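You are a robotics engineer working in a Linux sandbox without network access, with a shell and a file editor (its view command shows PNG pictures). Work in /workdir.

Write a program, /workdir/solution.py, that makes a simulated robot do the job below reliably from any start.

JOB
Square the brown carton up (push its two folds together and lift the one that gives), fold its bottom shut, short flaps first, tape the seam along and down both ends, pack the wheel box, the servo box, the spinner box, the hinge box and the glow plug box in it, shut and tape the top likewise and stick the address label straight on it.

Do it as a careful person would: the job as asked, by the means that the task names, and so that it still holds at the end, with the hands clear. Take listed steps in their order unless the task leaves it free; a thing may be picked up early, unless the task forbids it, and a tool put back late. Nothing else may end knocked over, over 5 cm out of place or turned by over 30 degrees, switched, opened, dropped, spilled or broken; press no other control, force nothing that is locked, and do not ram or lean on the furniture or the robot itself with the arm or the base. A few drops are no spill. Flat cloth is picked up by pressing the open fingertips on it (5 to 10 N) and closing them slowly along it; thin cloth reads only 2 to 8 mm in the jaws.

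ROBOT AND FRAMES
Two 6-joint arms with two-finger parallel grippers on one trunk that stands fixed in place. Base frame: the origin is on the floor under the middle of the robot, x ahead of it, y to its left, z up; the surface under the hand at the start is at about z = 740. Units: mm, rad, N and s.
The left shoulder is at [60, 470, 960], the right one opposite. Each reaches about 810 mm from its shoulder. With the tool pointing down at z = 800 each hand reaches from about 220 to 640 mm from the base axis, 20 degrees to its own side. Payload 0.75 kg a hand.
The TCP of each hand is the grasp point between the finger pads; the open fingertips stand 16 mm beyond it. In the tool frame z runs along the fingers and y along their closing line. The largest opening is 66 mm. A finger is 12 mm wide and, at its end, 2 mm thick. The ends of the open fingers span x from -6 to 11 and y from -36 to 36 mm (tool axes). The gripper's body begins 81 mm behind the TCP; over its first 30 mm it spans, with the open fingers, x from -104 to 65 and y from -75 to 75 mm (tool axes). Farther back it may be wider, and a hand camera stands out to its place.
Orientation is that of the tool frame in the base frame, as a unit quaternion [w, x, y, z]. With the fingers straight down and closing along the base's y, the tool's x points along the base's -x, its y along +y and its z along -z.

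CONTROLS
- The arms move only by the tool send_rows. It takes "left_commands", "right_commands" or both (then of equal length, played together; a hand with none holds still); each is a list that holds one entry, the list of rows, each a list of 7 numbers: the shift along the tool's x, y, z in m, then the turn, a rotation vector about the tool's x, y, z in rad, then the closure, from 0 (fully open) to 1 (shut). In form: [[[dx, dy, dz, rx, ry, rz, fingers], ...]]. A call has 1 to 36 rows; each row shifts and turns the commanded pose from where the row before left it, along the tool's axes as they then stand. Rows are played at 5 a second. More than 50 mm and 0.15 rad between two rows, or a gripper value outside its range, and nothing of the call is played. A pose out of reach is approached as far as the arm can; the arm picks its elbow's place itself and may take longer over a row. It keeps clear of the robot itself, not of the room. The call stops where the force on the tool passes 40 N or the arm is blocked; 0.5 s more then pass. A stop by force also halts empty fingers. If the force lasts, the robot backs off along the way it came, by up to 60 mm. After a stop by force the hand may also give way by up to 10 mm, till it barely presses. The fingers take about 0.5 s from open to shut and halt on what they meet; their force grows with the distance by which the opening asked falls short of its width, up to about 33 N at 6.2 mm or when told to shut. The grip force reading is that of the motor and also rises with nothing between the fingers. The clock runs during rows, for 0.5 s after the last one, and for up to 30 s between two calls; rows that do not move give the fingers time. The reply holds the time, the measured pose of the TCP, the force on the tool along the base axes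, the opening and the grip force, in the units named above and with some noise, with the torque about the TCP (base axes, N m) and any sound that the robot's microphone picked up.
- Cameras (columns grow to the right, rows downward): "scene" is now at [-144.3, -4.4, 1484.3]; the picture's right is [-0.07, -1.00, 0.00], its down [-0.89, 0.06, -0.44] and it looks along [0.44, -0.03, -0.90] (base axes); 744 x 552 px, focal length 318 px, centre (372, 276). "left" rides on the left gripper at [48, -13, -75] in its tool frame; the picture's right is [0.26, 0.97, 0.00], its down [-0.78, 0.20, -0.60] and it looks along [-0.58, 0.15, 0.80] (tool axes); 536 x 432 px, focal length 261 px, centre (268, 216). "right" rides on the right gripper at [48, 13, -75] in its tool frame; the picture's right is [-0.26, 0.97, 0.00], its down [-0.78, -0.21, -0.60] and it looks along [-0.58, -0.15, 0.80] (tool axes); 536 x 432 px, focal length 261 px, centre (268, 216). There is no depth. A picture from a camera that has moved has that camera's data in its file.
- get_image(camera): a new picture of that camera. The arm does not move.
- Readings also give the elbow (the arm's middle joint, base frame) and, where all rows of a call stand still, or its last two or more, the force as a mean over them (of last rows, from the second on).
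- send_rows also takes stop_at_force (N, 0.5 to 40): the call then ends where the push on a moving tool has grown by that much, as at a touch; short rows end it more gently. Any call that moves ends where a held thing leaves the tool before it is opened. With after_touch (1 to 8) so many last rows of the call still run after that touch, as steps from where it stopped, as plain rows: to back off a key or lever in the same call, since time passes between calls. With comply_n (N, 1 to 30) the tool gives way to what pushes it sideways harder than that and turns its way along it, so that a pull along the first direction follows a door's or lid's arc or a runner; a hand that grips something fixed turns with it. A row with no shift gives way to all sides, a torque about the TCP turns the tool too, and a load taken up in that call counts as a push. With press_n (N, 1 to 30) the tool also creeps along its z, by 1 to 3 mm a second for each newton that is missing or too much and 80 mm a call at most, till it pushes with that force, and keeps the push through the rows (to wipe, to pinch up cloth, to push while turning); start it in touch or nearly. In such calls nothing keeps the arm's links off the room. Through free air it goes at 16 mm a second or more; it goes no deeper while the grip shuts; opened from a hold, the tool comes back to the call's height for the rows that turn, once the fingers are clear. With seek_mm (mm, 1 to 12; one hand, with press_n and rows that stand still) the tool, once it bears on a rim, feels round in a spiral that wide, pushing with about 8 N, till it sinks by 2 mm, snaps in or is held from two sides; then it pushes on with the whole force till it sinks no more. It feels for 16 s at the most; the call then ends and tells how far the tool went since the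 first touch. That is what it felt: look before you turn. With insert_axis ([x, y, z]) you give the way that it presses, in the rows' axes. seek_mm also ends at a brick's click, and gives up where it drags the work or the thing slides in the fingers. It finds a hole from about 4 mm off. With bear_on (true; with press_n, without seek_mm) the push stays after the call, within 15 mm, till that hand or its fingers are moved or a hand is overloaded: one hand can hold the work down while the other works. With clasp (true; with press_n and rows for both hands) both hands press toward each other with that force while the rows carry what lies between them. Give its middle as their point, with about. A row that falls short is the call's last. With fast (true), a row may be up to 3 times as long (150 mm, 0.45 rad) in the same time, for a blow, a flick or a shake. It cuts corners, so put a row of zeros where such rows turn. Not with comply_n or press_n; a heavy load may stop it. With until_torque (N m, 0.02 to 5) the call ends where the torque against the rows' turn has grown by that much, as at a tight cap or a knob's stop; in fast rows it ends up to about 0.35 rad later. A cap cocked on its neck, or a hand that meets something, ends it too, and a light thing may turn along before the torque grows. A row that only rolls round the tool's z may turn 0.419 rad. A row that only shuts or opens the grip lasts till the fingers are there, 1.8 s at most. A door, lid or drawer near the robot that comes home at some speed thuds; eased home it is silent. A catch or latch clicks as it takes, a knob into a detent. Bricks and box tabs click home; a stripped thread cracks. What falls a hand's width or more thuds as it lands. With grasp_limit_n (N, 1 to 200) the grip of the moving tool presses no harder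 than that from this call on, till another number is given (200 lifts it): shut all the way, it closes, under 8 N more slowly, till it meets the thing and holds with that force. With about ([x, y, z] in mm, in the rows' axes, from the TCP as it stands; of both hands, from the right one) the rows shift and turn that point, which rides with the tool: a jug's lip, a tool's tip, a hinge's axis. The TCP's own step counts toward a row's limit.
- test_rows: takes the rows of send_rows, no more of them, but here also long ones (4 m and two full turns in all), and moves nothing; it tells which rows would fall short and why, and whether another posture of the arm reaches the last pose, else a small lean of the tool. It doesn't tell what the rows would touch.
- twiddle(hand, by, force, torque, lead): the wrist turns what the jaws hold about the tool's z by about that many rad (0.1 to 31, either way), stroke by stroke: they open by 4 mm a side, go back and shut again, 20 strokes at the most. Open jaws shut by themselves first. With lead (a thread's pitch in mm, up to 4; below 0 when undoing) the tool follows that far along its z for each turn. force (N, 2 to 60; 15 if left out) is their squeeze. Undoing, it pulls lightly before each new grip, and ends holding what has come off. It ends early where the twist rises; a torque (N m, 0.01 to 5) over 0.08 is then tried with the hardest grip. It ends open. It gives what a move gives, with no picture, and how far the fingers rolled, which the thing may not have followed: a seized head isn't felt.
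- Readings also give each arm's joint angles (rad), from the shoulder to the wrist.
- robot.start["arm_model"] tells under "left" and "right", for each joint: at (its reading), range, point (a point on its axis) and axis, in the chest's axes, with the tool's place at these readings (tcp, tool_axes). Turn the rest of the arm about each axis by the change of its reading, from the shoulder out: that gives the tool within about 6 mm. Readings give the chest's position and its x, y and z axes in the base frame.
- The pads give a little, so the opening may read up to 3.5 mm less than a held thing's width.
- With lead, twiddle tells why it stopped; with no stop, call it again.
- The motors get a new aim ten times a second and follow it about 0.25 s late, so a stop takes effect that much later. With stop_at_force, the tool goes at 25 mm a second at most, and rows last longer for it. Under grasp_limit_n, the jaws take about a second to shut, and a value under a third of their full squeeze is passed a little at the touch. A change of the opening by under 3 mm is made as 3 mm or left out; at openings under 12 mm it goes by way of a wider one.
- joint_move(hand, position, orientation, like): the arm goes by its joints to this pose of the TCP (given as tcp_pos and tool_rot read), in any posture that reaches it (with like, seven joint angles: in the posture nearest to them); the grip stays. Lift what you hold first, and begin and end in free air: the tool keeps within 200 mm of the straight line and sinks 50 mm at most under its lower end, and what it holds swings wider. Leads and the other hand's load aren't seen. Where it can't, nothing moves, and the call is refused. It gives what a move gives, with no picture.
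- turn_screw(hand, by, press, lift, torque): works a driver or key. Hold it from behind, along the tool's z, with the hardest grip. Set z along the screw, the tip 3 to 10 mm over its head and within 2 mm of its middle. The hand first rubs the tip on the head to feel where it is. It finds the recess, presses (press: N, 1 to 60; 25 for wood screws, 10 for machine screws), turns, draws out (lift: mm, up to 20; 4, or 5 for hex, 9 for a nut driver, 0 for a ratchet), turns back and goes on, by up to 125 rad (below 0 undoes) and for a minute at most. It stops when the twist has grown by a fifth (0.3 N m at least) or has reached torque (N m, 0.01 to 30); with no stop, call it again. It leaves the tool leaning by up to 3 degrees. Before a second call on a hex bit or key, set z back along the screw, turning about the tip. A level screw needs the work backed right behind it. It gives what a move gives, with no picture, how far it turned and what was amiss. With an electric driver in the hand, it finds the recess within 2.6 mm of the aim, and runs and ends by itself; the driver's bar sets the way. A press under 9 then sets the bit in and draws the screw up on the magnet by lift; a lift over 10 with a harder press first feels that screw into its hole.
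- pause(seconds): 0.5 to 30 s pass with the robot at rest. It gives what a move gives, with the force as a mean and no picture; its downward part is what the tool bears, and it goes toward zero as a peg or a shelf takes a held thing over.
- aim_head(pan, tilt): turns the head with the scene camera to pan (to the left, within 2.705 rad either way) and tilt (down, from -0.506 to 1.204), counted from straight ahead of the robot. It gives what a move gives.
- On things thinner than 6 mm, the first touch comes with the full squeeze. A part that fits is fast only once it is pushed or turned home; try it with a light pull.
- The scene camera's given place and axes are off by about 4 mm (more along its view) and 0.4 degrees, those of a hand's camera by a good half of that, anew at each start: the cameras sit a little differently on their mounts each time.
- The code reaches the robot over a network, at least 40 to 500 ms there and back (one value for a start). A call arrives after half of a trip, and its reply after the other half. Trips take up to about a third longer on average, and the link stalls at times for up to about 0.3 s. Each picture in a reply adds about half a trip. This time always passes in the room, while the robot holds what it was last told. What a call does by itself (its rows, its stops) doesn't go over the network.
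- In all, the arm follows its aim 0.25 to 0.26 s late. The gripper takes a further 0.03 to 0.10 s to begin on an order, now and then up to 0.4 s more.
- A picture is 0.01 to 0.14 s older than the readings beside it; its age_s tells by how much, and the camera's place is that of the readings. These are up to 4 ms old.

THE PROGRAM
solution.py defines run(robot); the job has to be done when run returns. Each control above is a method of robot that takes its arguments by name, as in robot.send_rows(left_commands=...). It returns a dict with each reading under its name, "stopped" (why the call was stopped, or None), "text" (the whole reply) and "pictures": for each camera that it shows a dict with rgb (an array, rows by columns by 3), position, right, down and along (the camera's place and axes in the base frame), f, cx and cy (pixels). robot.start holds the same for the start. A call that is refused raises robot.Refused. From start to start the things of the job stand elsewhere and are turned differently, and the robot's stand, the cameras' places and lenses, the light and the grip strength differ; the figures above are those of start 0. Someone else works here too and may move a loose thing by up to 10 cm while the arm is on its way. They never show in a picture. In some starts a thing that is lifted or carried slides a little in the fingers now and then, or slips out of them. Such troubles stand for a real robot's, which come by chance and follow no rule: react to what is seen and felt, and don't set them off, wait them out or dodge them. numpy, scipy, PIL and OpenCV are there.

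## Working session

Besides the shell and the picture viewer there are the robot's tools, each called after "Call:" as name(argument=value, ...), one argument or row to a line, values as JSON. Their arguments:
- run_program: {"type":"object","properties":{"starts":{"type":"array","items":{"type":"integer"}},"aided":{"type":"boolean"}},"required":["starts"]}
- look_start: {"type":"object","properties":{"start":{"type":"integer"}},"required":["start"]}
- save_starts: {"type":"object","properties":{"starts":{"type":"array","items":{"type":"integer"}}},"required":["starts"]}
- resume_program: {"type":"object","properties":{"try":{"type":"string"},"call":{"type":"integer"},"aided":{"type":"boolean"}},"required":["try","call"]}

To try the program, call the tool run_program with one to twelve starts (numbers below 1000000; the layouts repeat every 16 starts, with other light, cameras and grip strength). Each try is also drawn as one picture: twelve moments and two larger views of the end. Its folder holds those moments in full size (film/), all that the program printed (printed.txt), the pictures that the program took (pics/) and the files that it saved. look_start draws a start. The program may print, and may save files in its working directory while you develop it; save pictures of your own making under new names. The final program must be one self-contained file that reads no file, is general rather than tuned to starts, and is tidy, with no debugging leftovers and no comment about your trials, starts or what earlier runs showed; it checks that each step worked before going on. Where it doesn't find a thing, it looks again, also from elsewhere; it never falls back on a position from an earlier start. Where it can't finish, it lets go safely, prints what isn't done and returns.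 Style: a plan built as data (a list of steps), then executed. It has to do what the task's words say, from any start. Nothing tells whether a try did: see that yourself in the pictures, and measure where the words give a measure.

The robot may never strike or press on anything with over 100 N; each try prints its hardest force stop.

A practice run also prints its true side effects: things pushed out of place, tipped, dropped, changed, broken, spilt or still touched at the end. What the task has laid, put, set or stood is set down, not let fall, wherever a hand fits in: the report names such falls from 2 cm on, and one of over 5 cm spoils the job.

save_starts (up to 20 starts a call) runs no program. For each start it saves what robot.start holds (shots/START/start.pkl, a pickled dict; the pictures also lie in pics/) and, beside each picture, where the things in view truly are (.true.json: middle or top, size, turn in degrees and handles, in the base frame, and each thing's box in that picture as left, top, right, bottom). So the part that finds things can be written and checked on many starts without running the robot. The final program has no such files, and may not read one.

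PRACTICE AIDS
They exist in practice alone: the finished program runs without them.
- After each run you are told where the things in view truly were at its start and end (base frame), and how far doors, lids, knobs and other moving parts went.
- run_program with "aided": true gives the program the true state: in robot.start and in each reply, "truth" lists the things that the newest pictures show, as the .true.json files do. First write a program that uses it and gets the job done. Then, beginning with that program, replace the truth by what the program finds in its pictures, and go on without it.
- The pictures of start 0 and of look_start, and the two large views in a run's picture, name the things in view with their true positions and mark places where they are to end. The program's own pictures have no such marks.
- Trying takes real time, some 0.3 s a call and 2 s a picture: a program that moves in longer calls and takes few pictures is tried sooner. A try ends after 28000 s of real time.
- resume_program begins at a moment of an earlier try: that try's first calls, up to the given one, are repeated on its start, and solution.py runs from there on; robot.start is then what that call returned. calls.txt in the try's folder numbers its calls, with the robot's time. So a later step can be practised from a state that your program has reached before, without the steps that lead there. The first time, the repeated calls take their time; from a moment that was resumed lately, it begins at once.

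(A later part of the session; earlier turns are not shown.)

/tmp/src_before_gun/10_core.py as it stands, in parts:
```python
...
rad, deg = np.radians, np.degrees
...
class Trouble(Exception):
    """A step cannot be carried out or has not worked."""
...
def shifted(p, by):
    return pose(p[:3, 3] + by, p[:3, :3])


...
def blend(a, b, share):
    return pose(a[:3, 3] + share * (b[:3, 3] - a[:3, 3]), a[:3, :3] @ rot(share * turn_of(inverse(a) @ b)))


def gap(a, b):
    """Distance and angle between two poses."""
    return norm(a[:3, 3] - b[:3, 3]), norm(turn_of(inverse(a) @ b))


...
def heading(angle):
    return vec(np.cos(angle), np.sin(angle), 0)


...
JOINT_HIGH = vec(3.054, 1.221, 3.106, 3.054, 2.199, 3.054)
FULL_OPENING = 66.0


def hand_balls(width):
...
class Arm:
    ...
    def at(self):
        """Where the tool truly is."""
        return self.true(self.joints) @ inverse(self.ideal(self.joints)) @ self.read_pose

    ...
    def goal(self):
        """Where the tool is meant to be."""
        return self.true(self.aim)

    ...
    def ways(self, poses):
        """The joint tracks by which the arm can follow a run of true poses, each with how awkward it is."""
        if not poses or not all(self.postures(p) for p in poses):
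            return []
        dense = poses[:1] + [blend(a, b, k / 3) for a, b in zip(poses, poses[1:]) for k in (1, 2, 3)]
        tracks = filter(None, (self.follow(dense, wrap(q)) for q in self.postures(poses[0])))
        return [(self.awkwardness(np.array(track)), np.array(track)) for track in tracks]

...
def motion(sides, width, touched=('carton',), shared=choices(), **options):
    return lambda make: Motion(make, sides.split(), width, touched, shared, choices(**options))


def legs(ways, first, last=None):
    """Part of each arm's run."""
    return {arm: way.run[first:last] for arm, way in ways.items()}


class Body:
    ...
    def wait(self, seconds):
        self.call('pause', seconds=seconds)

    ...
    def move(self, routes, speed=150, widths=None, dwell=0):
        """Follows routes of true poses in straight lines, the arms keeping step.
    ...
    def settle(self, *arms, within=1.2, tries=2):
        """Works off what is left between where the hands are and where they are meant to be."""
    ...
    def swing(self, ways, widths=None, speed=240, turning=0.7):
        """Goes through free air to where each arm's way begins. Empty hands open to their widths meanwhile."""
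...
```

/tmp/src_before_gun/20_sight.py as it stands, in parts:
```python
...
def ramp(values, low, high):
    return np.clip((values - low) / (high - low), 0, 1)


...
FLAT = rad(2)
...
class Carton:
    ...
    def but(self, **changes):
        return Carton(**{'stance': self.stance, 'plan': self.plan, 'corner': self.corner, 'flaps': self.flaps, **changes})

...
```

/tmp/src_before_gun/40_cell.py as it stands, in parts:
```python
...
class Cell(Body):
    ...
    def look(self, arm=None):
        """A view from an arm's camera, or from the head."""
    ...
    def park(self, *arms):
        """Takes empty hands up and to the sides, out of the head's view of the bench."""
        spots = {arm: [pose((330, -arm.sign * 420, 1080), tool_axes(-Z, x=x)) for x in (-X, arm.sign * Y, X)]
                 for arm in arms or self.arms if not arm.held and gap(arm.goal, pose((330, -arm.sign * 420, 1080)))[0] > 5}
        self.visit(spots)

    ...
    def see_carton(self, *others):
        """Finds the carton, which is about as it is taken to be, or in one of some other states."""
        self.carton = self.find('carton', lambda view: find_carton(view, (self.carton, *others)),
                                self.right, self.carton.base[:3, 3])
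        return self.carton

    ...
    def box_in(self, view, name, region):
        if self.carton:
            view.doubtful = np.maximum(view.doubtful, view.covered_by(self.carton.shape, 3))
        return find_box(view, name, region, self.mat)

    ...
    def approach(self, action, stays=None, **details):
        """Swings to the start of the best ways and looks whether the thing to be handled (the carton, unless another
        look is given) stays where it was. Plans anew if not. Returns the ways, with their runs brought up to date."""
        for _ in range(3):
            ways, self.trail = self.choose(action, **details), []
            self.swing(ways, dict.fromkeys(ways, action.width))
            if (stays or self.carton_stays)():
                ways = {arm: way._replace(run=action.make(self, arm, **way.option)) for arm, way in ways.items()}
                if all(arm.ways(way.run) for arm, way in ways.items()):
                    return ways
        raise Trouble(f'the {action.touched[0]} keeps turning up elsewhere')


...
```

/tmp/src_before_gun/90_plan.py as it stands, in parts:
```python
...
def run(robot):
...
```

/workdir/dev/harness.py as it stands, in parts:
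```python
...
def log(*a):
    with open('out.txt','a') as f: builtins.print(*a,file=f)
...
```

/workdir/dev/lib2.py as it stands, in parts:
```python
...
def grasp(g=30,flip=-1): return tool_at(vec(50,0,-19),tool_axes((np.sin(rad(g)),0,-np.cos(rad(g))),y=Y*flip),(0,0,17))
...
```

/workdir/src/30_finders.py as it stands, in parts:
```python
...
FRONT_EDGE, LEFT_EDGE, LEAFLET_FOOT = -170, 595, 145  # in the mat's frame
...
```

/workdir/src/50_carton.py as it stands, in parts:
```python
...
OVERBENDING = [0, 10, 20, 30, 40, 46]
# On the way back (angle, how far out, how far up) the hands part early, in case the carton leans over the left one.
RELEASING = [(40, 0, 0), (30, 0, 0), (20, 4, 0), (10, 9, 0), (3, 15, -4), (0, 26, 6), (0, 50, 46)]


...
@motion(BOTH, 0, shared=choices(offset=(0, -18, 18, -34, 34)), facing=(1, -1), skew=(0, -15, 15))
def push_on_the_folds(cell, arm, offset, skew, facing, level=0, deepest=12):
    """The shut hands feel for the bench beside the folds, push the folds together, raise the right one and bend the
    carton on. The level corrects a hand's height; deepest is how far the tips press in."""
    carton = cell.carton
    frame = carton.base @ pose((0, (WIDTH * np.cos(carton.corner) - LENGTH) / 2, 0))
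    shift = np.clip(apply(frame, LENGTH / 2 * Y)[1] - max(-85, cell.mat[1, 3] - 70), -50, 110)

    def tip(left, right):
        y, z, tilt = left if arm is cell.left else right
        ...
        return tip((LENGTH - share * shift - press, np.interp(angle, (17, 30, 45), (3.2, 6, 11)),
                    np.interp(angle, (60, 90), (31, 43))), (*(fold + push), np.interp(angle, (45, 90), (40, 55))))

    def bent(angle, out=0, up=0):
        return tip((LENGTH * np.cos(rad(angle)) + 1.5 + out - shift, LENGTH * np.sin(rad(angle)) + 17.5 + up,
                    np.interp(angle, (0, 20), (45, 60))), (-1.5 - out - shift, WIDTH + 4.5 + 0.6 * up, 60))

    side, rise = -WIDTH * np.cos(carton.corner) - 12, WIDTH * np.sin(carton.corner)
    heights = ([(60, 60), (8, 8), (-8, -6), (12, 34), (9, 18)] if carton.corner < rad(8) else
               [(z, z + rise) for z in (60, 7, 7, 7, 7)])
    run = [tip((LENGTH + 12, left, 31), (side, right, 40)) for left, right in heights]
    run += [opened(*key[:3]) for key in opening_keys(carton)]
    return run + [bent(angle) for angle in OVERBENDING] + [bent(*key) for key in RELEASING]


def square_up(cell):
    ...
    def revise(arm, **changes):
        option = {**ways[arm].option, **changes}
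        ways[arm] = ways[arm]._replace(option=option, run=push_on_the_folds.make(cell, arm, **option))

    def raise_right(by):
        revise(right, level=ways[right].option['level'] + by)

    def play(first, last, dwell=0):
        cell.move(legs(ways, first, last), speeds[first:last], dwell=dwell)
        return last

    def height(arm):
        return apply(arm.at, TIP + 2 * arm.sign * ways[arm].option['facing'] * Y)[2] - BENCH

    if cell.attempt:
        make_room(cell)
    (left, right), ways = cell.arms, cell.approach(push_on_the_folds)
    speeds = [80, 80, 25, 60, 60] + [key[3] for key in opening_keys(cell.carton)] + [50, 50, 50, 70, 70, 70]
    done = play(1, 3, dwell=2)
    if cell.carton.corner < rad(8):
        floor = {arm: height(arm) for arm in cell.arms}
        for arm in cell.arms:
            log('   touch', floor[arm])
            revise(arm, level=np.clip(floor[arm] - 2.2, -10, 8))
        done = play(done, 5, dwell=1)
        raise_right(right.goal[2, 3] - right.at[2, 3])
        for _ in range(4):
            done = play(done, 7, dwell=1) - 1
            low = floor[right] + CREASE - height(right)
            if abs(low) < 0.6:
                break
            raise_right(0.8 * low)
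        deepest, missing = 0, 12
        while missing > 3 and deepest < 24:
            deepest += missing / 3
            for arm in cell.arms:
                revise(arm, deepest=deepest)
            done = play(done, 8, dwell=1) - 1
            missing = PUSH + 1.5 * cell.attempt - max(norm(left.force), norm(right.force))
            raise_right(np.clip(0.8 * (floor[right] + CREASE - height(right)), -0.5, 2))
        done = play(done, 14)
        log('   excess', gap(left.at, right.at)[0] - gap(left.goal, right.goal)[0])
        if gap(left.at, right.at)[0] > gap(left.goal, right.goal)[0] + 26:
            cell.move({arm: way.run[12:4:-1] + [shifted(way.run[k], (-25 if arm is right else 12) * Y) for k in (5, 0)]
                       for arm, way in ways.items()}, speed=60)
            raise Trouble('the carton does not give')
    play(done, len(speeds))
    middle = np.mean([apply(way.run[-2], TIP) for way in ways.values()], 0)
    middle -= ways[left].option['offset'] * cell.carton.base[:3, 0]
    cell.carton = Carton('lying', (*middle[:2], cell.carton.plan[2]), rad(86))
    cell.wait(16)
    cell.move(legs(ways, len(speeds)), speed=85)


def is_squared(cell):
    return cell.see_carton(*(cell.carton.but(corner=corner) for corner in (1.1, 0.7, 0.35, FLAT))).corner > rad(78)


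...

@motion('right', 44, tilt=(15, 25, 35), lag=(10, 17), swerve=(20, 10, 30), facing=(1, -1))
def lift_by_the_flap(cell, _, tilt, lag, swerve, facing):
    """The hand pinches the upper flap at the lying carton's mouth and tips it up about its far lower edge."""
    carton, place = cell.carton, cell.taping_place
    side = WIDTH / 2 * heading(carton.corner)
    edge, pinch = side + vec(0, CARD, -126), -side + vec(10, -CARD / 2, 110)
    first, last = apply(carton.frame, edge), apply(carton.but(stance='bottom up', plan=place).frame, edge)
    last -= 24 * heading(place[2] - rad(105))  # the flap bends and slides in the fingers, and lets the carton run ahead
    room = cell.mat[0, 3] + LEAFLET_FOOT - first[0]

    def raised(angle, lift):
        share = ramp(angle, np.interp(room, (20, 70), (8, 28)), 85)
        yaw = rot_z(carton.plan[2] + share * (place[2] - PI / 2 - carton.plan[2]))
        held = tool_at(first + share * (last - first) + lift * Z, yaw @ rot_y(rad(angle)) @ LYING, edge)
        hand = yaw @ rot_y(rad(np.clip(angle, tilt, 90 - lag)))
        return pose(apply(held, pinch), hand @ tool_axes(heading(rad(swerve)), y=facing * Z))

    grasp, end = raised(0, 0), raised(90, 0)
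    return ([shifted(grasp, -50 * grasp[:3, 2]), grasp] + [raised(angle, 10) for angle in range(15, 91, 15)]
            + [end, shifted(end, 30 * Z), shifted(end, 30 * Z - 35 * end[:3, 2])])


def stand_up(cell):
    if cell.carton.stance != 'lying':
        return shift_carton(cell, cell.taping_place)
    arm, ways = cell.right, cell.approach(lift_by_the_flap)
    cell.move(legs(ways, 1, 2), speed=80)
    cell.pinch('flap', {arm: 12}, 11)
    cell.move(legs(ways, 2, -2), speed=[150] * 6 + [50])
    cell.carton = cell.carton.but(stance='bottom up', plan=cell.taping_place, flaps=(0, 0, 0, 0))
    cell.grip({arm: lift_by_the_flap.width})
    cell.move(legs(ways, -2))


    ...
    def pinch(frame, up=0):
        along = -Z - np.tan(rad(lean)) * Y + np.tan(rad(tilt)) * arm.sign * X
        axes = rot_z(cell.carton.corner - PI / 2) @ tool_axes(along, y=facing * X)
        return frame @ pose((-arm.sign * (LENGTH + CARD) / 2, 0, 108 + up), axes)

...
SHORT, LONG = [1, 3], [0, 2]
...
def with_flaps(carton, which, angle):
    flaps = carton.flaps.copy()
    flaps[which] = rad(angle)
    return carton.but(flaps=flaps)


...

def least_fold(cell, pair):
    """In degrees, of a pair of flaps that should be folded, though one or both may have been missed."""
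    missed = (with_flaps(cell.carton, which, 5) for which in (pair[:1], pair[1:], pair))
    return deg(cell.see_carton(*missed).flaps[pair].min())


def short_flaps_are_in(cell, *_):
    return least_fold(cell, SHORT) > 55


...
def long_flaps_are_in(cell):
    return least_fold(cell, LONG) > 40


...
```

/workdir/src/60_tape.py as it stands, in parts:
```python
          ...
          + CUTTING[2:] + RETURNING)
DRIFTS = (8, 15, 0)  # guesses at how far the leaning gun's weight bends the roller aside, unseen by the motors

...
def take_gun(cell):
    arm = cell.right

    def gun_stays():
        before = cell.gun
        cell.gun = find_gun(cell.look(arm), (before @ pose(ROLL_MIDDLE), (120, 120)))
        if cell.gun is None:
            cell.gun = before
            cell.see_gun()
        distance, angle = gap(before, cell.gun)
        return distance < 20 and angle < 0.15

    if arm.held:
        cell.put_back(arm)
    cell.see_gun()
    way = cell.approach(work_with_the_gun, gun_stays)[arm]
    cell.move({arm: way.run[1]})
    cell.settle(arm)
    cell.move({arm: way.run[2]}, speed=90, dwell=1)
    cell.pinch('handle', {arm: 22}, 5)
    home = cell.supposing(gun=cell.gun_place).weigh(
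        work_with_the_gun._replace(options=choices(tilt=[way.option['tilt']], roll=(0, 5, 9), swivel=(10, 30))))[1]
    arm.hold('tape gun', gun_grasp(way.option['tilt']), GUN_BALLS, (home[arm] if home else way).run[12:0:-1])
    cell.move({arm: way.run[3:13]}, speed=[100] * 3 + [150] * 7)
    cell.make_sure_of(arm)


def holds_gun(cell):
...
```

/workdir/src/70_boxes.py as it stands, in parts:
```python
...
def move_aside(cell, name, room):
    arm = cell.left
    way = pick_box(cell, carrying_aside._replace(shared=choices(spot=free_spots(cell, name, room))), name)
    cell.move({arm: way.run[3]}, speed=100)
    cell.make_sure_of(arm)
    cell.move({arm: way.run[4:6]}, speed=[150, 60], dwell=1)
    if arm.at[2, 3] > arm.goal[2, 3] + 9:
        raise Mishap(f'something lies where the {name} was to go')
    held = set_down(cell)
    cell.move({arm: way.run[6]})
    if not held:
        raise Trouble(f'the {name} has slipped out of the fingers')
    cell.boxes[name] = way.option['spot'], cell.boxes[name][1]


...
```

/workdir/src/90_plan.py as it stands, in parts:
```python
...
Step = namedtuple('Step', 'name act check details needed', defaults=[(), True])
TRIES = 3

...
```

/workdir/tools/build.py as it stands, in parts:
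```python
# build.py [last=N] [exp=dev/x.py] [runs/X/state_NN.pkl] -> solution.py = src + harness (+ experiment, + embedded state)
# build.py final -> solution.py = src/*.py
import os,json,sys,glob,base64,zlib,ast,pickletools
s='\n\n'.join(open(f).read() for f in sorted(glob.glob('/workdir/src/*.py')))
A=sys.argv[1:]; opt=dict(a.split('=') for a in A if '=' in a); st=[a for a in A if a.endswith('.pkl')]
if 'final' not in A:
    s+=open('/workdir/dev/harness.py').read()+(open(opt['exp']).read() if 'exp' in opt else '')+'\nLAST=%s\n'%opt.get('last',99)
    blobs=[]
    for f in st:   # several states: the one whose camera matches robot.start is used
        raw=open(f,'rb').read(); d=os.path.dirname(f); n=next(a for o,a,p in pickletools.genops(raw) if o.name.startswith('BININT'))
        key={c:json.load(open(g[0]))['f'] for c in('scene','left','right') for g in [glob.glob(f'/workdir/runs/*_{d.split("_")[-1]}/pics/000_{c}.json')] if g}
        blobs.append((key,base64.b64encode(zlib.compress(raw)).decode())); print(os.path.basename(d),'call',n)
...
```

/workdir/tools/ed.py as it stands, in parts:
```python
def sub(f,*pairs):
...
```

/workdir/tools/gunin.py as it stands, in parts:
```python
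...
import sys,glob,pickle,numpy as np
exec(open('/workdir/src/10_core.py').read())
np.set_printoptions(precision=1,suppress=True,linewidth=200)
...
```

```bash
cd /workdir && python3 - <<'E'
exec(open('/workdir/tools/ed.py').read())
sub('src/50_carton.py',
"""# On the way back (angle, how far out, how far up) the hands part early, in case the carton leans over the left one.
RELEASING = [(40, 0, 0), (30, 0, 0), (20, 4, 0), (10, 9, 0), (3, 15, -4), (0, 26, 6), (0, 50, 46)]
""",
"""# The way back: the angle, how far up the hands go, how far out, and how far out if the carton is wedged between them.
RELEASING = [(40, 0, 0, 0), (30, 0, 0, 0), (20, 0, 0, 4), (10, 0, 0, 9), (2, -4, 3, 15), (0, 6, 20, 26),
             (0, 46, 50, 50)]
""",
"level=0, deepest=12):","level=0, deepest=12, wedged=1):",
"""    def bent(angle, out=0, up=0):
""",
"""    def bent(angle, up=0, least=0, most=0):
        out = least + wedged * (most - least)
""",
"""    heights = ([(60, 60), (8, 8), (-8, -6), (12, 34), (9, 18)] if carton.corner < rad(8) else
               [(z, z + rise) for z in (60, 7, 7, 7, 7)])
""",
"""    rise *= carton.corner > rad(8)
    heights = [(60, 60 + rise), (8, 8), (-8, -6), (12, 34 + rise), (9, 18 + rise)]
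""",
"""    def raise_right(by):
""",
"""    def excess():
        return gap(left.at, right.at)[0] - gap(left.goal, right.goal)[0]

    def raise_right(by):
""",
"""    if cell.carton.corner < rad(8):
        floor = {arm: height(arm) for arm in cell.arms}
        for arm in cell.arms:
            log('   touch', floor[arm])
            revise(arm, level=np.clip(floor[arm] - 2.2, -10, 8))
        done = play(done, 5, dwell=1)
        raise_right(right.goal[2, 3] - right.at[2, 3])
""",
"""    floor = {arm: height(arm) for arm in cell.arms}
    for arm in cell.arms:
        log('   touch', floor[arm])
        revise(arm, level=np.clip(floor[arm] - 2.2, -10, 8))
    done = play(done, 5, dwell=1)
    raise_right(right.goal[2, 3] - right.at[2, 3])
    if cell.carton.corner < rad(8):
""",
"""        log('   excess', gap(left.at, right.at)[0] - gap(left.goal, right.goal)[0])
        if gap(left.at, right.at)[0] > gap(left.goal, right.goal)[0] + 26:
""",
"""        log('   excess', excess())
        if excess() > 26:
""",
"""    cell.wait(16)
    cell.move(legs(ways, len(speeds)), speed=85)
""",
"""    cell.wait(16)
    for arm in cell.arms:
        revise(arm, wedged=ramp(excess(), 7, 16))
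    cell.move(legs(ways, len(speeds)), speed=85)
""",
"""    return cell.see_carton(*(cell.carton.but(corner=corner) for corner in (1.1, 0.7, 0.35, FLAT))).corner > rad(78)
""",
"""    return cell.see_carton(*(cell.carton.but(corner=corner) for corner in (1.9, 1.1, 0.7, 0.35, FLAT))).corner > rad(72)
""",
"""    last -= 24 * heading(place[2] - rad(105))  # the flap bends and slides in the fingers, and lets the carton run ahead
    room = cell.mat[0, 3] + LEAFLET_FOOT - first[0]

    def raised(angle, lift):
        share = ramp(angle, np.interp(room, (20, 70), (8, 28)), 85)
""",
"""    last -= 8 * heading(place[2] - rad(105))  # the flap bends and slides in the fingers, and lets the carton run ahead

    def raised(angle, lift):
        share = ramp(angle, 6, dragging)
""",
"@motion('right', 44, tilt=(15, 25, 35), lag=(10, 17), swerve=(20, 10, 30), facing=(1, -1))\ndef lift_by_the_flap(cell, _, tilt, lag, swerve, facing):\n    \"\"\"The hand pinches the upper flap at the lying carton's mouth and tips it up about its far lower edge.\"\"\"",
"@motion('right', 44, tilt=(15, 25, 35), lag=(10, 17), swerve=(20, 10, 30), facing=(1, -1), dragging=(40, 50, 62))\ndef lift_by_the_flap(cell, _, tilt, lag, swerve, facing, dragging):\n    \"\"\"The hand pinches the upper flap at the lying carton's mouth and tips it up about its far lower edge.\n    It drags that edge to its place early, for the edge has to stay put while the carton passes over it.\"\"\"",
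"""[grasp[:3, 2]]""" if False else """    return ([shifted(grasp, -50 * grasp[:3, 2]), grasp] + [raised(angle, 10) for angle in range(15, 91, 15)]
""",
"""    return ([shifted(grasp, -50 * grasp[:3, 2]), grasp]
            + [raised(angle, 10 - 7 * ramp(angle, 30, 45)) for angle in range(10, 91, 10)]
""",
"speed=[150] * 6 + [50])","speed=[130] * 9 + [50])",
"""def least_fold(cell, pair):
    \"\"\"In degrees, of a pair of flaps that should be folded, though one or both may have been missed.\"\"\"
    missed = (with_flaps(cell.carton, which, 5) for which in (pair[:1], pair[1:], pair))
    return deg(cell.see_carton(*missed).flaps[pair].min())
""",
"""def are_folded(cell, pair, least):
    \"\"\"Whether a pair of flaps is folded by some degrees. If not, the hands may have hidden one from the first look.\"\"\"
    likely = [cell.carton] + [with_flaps(cell.carton, which, 5) for which in (pair[:1], pair[1:], pair)]
    if cell.see_carton(*likely).flaps[pair].min() < rad(least):
        cell.park()
        cell.see_carton(*likely)
    return cell.carton.flaps[pair].min() >= rad(least)
""",
"return least_fold(cell, SHORT) > 55","return are_folded(cell, SHORT, 55)",
"return least_fold(cell, LONG) > 40","return are_folded(cell, LONG, 40)")
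sub('src/70_boxes.py',
"""    cell.settle(arm)
    cell.move({arm: way.run[2]}, speed=60, dwell=1)
    cell.pinch(name, {arm: width - 2}, 5)
    frame, lie = cell.boxes[name]
""",
"""    cell.settle(arm)
    frame, lie = cell.boxes[name]
    found = cell.box_in(cell.look(arm), name, (frame, (130, 130)))
    log('   close', found and found[0][:2, 3] - frame[:2, 3])
    if found and gap(found[0], frame)[0] > 14:
        cell.move({arm: way.run[0]})
        raise Trouble(f'the {name} no longer lies under the fingers')
    cell.move({arm: way.run[2]}, speed=60, dwell=1)
    cell.pinch(name, {arm: width - 2}, 5)
""",
"""    cell.move({arm: way.run[4:6]}, speed=[150, 60], dwell=1)
    if arm.at[2, 3] > arm.goal[2, 3] + 9:
""",
"""    cell.swing({arm: way._replace(track=way.track[4 * DENSITY:])}, speed=150)
    cell.move({arm: way.run[5]}, speed=60, dwell=1)
    if arm.at[2, 3] > arm.goal[2, 3] + 15:
""")
sub('src/10_core.py',
"[blend(a, b, k / 3) for a, b in zip(poses, poses[1:]) for k in (1, 2, 3)]","[blend(a, b, (k + 1) / DENSITY) for a, b in zip(poses, poses[1:]) for k in range(DENSITY)]",
"FULL_OPENING = 66.0\n","FULL_OPENING = 66.0\nDENSITY = 3  # joint vectors in a planned track for each pose of its run\n")
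sub('src/40_cell.py',
"""            self.swing(ways, dict.fromkeys(ways, action.width))
            if (stays or self.carton_stays)():
                ways = {arm: way._replace(run=action.make(self, arm, **way.option)) for arm, way in ways.items()}
""",
"""            self.swing(ways, dict.fromkeys(ways, action.width))
            if (stays or self.carton_stays)():
                if any(gap(arm.goal, way.run[0])[0] > 30 for arm, way in ways.items()):
                    self.swing(ways, dict.fromkeys(ways, action.width))
                ways = {arm: way._replace(run=action.make(self, arm, **way.option)) for arm, way in ways.items()}
""")
sub('src/90_plan.py',"TRIES = 3","TRIES = 4")
sub('src/60_tape.py',"DRIFTS = (8, 15, 0)","DRIFTS = (8, 15, 0, 8)")
E
cat tools/dryall; STEPS=0,5 LIM=5 python3 tools/dry.py 0 2 6 7 2>&1 | grep -v "carrying\|push_on\|nudge" | cut -c1-150 & STEPS=0,5 LIM=5 python3 tools/dry.py 10 12 14 15 4 8 2>&1 | grep -v "carrying\|push_on\|nudge"| cut -c1-150; wait
```

```text
#!/bin/bash
cd /workdir/tools; (python3 dry.py 0 1 2 3 4 5 6 7 > /tmp/a.txt 2>&1 &  python3 dry.py 8 9 10 11 12 13 14 15 > /tmp/b.txt 2>&1; wait); cat /tmp/a.txt /tmp/b.txt | grep -v 'joint_move\|deepest\|touch\|excess\|shut\|work_with_the_gun' | sed 's/  */ /g; s/, name: .*} cost/} cost/' | cut -c1-190
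##### 0 mat (365, -185) gun [ 312.  -686.     0.2]
Traceback (most recent call last):
  File "/workdir/tools/dry.py", line 69, in <module>
    s.act(c,*s.details)
    ~~~~~^^^^^^^^^^^^^^
  File "<string>", line 1336, in survey
  File "<string>", line 992, in bench_grey
AttributeError: 'NoneType' object has no attribute 'at'
##### 10 mat (515, -135) gun [ 473. -575.   -0.]
Traceback (most recent call last):
  File "/workdir/tools/dry.py", line 69, in <module>
    s.act(c,*s.details)
    ~~~~~^^^^^^^^^^^^^^
  File "<string>", line 1336, in survey
  File "<string>", line 992, in bench_grey
AttributeError: 'NoneType' object has no attribute 'at'
```

```bash
cd /workdir && sed -i 's/deepest\\|touch/deepest\\|close\\|touch/' tools/dryall; STEPS=2,5 LIM=4 python3 tools/dry.py 0 2 6 7 3 5 2>&1 | grep  "lift_by\|Error\|TROU" | cut -c1-150 & STEPS=2,5 LIM=4 python3 tools/dry.py 10 12 14 15 4 8 2>&1 | grep "lift_by\|Error\|TROU\|###"| cut -c1-150; wait
```

```text
##### 10 mat (515, -135) gun [ 473. -575.   -0.]
IndexError: list index out of range
IndexError: list index out of range
```

```bash
cd /workdir && sed -n '1,200p' tools/dry.py | cut -c1-220 | tail -n 52
```

```text
def byj(self,a,q): put(a,q); LOG.append('   joint_move '+a.side); self.robot.t+=2
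Body.play=play; Body.call=call; Body.go_by_joints=byj; Body.settle=lambda *a,**k:None
Carton.fitted=lambda s,v:s; Cell.look=lambda s,a=None:None; Cell.see_carton=lambda s,*a:s.carton; Cell.carton_stays=lambda s:True
Cell.see_box=Cell.see_gun=Cell.see_label=lambda *a:None; Cell.box_in=lambda s,v,n,r:s.boxes[n]
G["shows_tape"]=lambda *a,**k:True; G["holds_gun"]=lambda *a:True; G["find_gun"]=G["find_label"]=lambda *a:None
_ch=Body.choose
def why(self,action,**det):
    try: return _ch(self,action,**det)
    except Trouble:
        make,sides,width,touched,shared,options=action; arms=[getattr(self,k) for k in sides]; obstacles=self.obstacles(*touched)
        for _,common in shared[:2]:
          for a in arms:
            for _,o in options[:int(os.environ.get('N',6))]:
                run=make(self,a,**o,**common,**det); W=a.ways(run)
                if not run: continue
                if W: LOG.append(f'  why {a.side[0]} {o} '+' | '.join('awk %.0f '%w+str({k:round(v) for k,v in self.gaps(a,t,width,obstacles,[self.other(a).aim] if len(arms)==1 else ()).items() if v<0}) for w,t in W)); c
                bad=[i for i,p in enumerate(run) if not a.postures(p)]
                if bad: LOG.append(f'  why {a.side[0]} {o} out of reach at {bad}'); continue
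                out=[]
                for q in a.postures(run[0]):
                    q=wrap(q); dense=run[:1]+[blend(x,y,k/3) for x,y in zip(run,run[1:]) for k in(1,2,3)]
                    for i,p in enumerate(dense):
                        q=min([q+wrap(k-q) for k in a.postures(p)] or [q*9],key=lambda k:np.abs(k-q).sum())
                        if a.slack(q)<.02: out.append(f'limit at {i/3:.1f} {q.round(2).tolist()}'); break
                LOG.append(f'  why {a.side[0]} {o} {out}')
        raise
Body.choose=why
def layout(n):
    from lay import things
    try: T=load(n)[2]
    except Exception: T={**load({7:2,11:2,13:2}[n])[2],**things(n)}
    S=START(n)
    class Rb: start=S; Refused=KeyError; n=0; t=0; k=0
    c=Cell(Rb()); c.mat=on_bench(*MATS[n],0); t=things(n)['brown carton']
    c.carton=Carton('lying',(*(vec(*t['centre'])+75*heading(rad(t['yaw'])))[:2],rad(t['yaw']+90)),FLAT)
    for k in BOXES: c.boxes[k]=on_bench(*things(n)[k]['centre'][:2],rad(things(n)[k]['yaw'])),BOXES[k][0]
    t=T.get('blue tape gun',{}); c.gun=pose(t['handles'][0],rot_z(rad(t['yaw']))) if 'handles' in t and n not in(7,11,13) else pose(vec(*MATS[n],0)+(-53,-458,769),rot_z(rad(5)))
    c.gun_place=c.gun; t=T['address label']; c.label=pose(t['centre'],rot_z(rad(t['yaw']+90))); c.park(); return c
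if __name__=='__main__':
  first,last=eval(os.environ.get('STEPS','2,99')); LIM=float(os.environ.get('LIM',9))
  for n in map(int,sys.argv[1:]) if sys.argv[1:] else range(16):
    c=layout(n); t0=time.process_time(); print(f'##### {n} mat',MATS[n],'gun',plan_of(c.gun).round(1)); 
    for k,s in list(enumerate(PLAN))[first:last]:
        LOG.clear(); t1=time.process_time(); ok=True
        try:
            s.act(c,*s.details)
            if s.act is mend_tape and not s.check(c): print('no peek')
        except Trouble: ok=False
        for l in LOG:
            if not l.startswith('   way') or float(l.split('cost ')[1].split()[0])>LIM: print(k,l.replace("'","").replace('array',''))
        if not ok: break
    print('   sim %.0fs cpu %.0fs'%(c.robot.t,time.process_time()-t0))
```

```bash
cd /workdir/tools; (STEPS=2,5 LIM=4 python3 dry.py 0 2 6 7 3 5 > /tmp/a.txt 2>&1 & STEPS=2,5 LIM=4 python3 dry.py 10 12 14 15 4 8 > /tmp/b.txt 2>&1; wait); cat /tmp/a.txt /tmp/b.txt | grep "lift_by\|Error\|TROU\|line" | cut -c1-150
```

```text
  File "/workdir/tools/dry.py", line 69, in <module>
  File "<string>", line 1489, in square_up
  File "<string>", line 474, in move
IndexError: list index out of range
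  File "/workdir/tools/dry.py", line 69, in <module>
  File "<string>", line 1489, in square_up
  File "<string>", line 474, in move
IndexError: list index out of range
```

```bash
cd /workdir; python3 tools/build.py final out=/tmp/s.py; sed -n '1489p;474p' /tmp/s.py; grep -n "1489" /tmp/a.txt; sed -n 1,17p tools/dry.py | cut -c1-200; sed -n '/^def square_up/,/^def is_squared/p' src/50_carton.py | tail -n 42
```

```text
        self.play({arm: track + [track[-1]] * dwell for arm, track in tracks.items()}, widths)
    cell.move(legs(ways, len(speeds)), speed=85)
11:  File "<string>", line 1489, in square_up
# dry.py [layouts...]: kinematic dry run of the plan with perfect perception; prints chosen ways and troubles
import sys,os,pickle,subprocess,time
sys.path.insert(0,'/workdir/tools'); from surv import load,MATS,START
subprocess.run(['python3','/workdir/tools/build.py','out=/tmp/dry_%d.py'%os.getpid()]); os.chdir('/tmp')
G={'__name__':'sol'}; exec(open('/tmp/dry_%d.py'%os.getpid()).read(),G); globals().update({k:v for k,v in G.items() if k not in('load','__name__')})
LOG=[]; G['log']=lambda *a:LOG.append(' '.join(map(str,a))); G['save']=lambda *a:None
def put(a,q): a.aim=a.joints=np.array(q); a.read_pose=a.ideal(q)
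def play(self,tracks,widths=None):
    n=max(len(t) for t in tracks.values()); self.robot.t+=n*.2+.8
    for a,t in tracks.items():
        t=np.array(t); j=np.abs(np.diff(t,axis=0,prepend=[a.aim])).max()
        if j>.9: LOG.append(f'   JUMP {a.side} {j:.2f}')
        put(a,t[-1]); w=(widths or {}).get(a)
        if w is not None:
            a.width=min(66,float(np.ravel(w)[-1]))
            if a.width==0 and n==4:
                tip=apply(a.goal,TIP); a.width=2.5
        make_room(cell)
    (left, right), ways = cell.arms, cell.approach(push_on_the_folds)
    speeds = [80, 80, 25, 60, 60] + [key[3] for key in opening_keys(cell.carton)] + [50, 50, 50, 70, 70, 70]
    done = play(1, 3, dwell=2)
    floor = {arm: height(arm) for arm in cell.arms}
    for arm in cell.arms:
        log('   touch', floor[arm])
        revise(arm, level=np.clip(floor[arm] - 2.2, -10, 8))
    done = play(done, 5, dwell=1)
    raise_right(right.goal[2, 3] - right.at[2, 3])
    if cell.carton.corner < rad(8):
        for _ in range(4):
            done = play(done, 7, dwell=1) - 1
            low = floor[right] + CREASE - height(right)
            if abs(low) < 0.6:
                break
            raise_right(0.8 * low)
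        deepest, missing = 0, 12
        while missing > 3 and deepest < 24:
            deepest += missing / 3
            for arm in cell.arms:
                revise(arm, deepest=deepest)
            done = play(done, 8, dwell=1) - 1
            missing = PUSH + 1.5 * cell.attempt - max(norm(left.force), norm(right.force))
            raise_right(np.clip(0.8 * (floor[right] + CREASE - height(right)), -0.5, 2))
        done = play(done, 14)
        log('   excess', excess())
        if excess() > 26:
            cell.move({arm: way.run[12:4:-1] + [shifted(way.run[k], (-25 if arm is right else 12) * Y) for k in (5, 0)]
                       for arm, way in ways.items()}, speed=60)
            raise Trouble('the carton does not give')
    play(done, len(speeds))
    middle = np.mean([apply(way.run[-2], TIP) for way in ways.values()], 0)
    middle -= ways[left].option['offset'] * cell.carton.base[:3, 0]
    cell.carton = Carton('lying', (*middle[:2], cell.carton.plan[2]), rad(86))
    cell.wait(16)
    for arm in cell.arms:
        revise(arm, wedged=ramp(excess(), 7, 16))
    cell.move(legs(ways, len(speeds)), speed=85)


def is_squared(cell):
```

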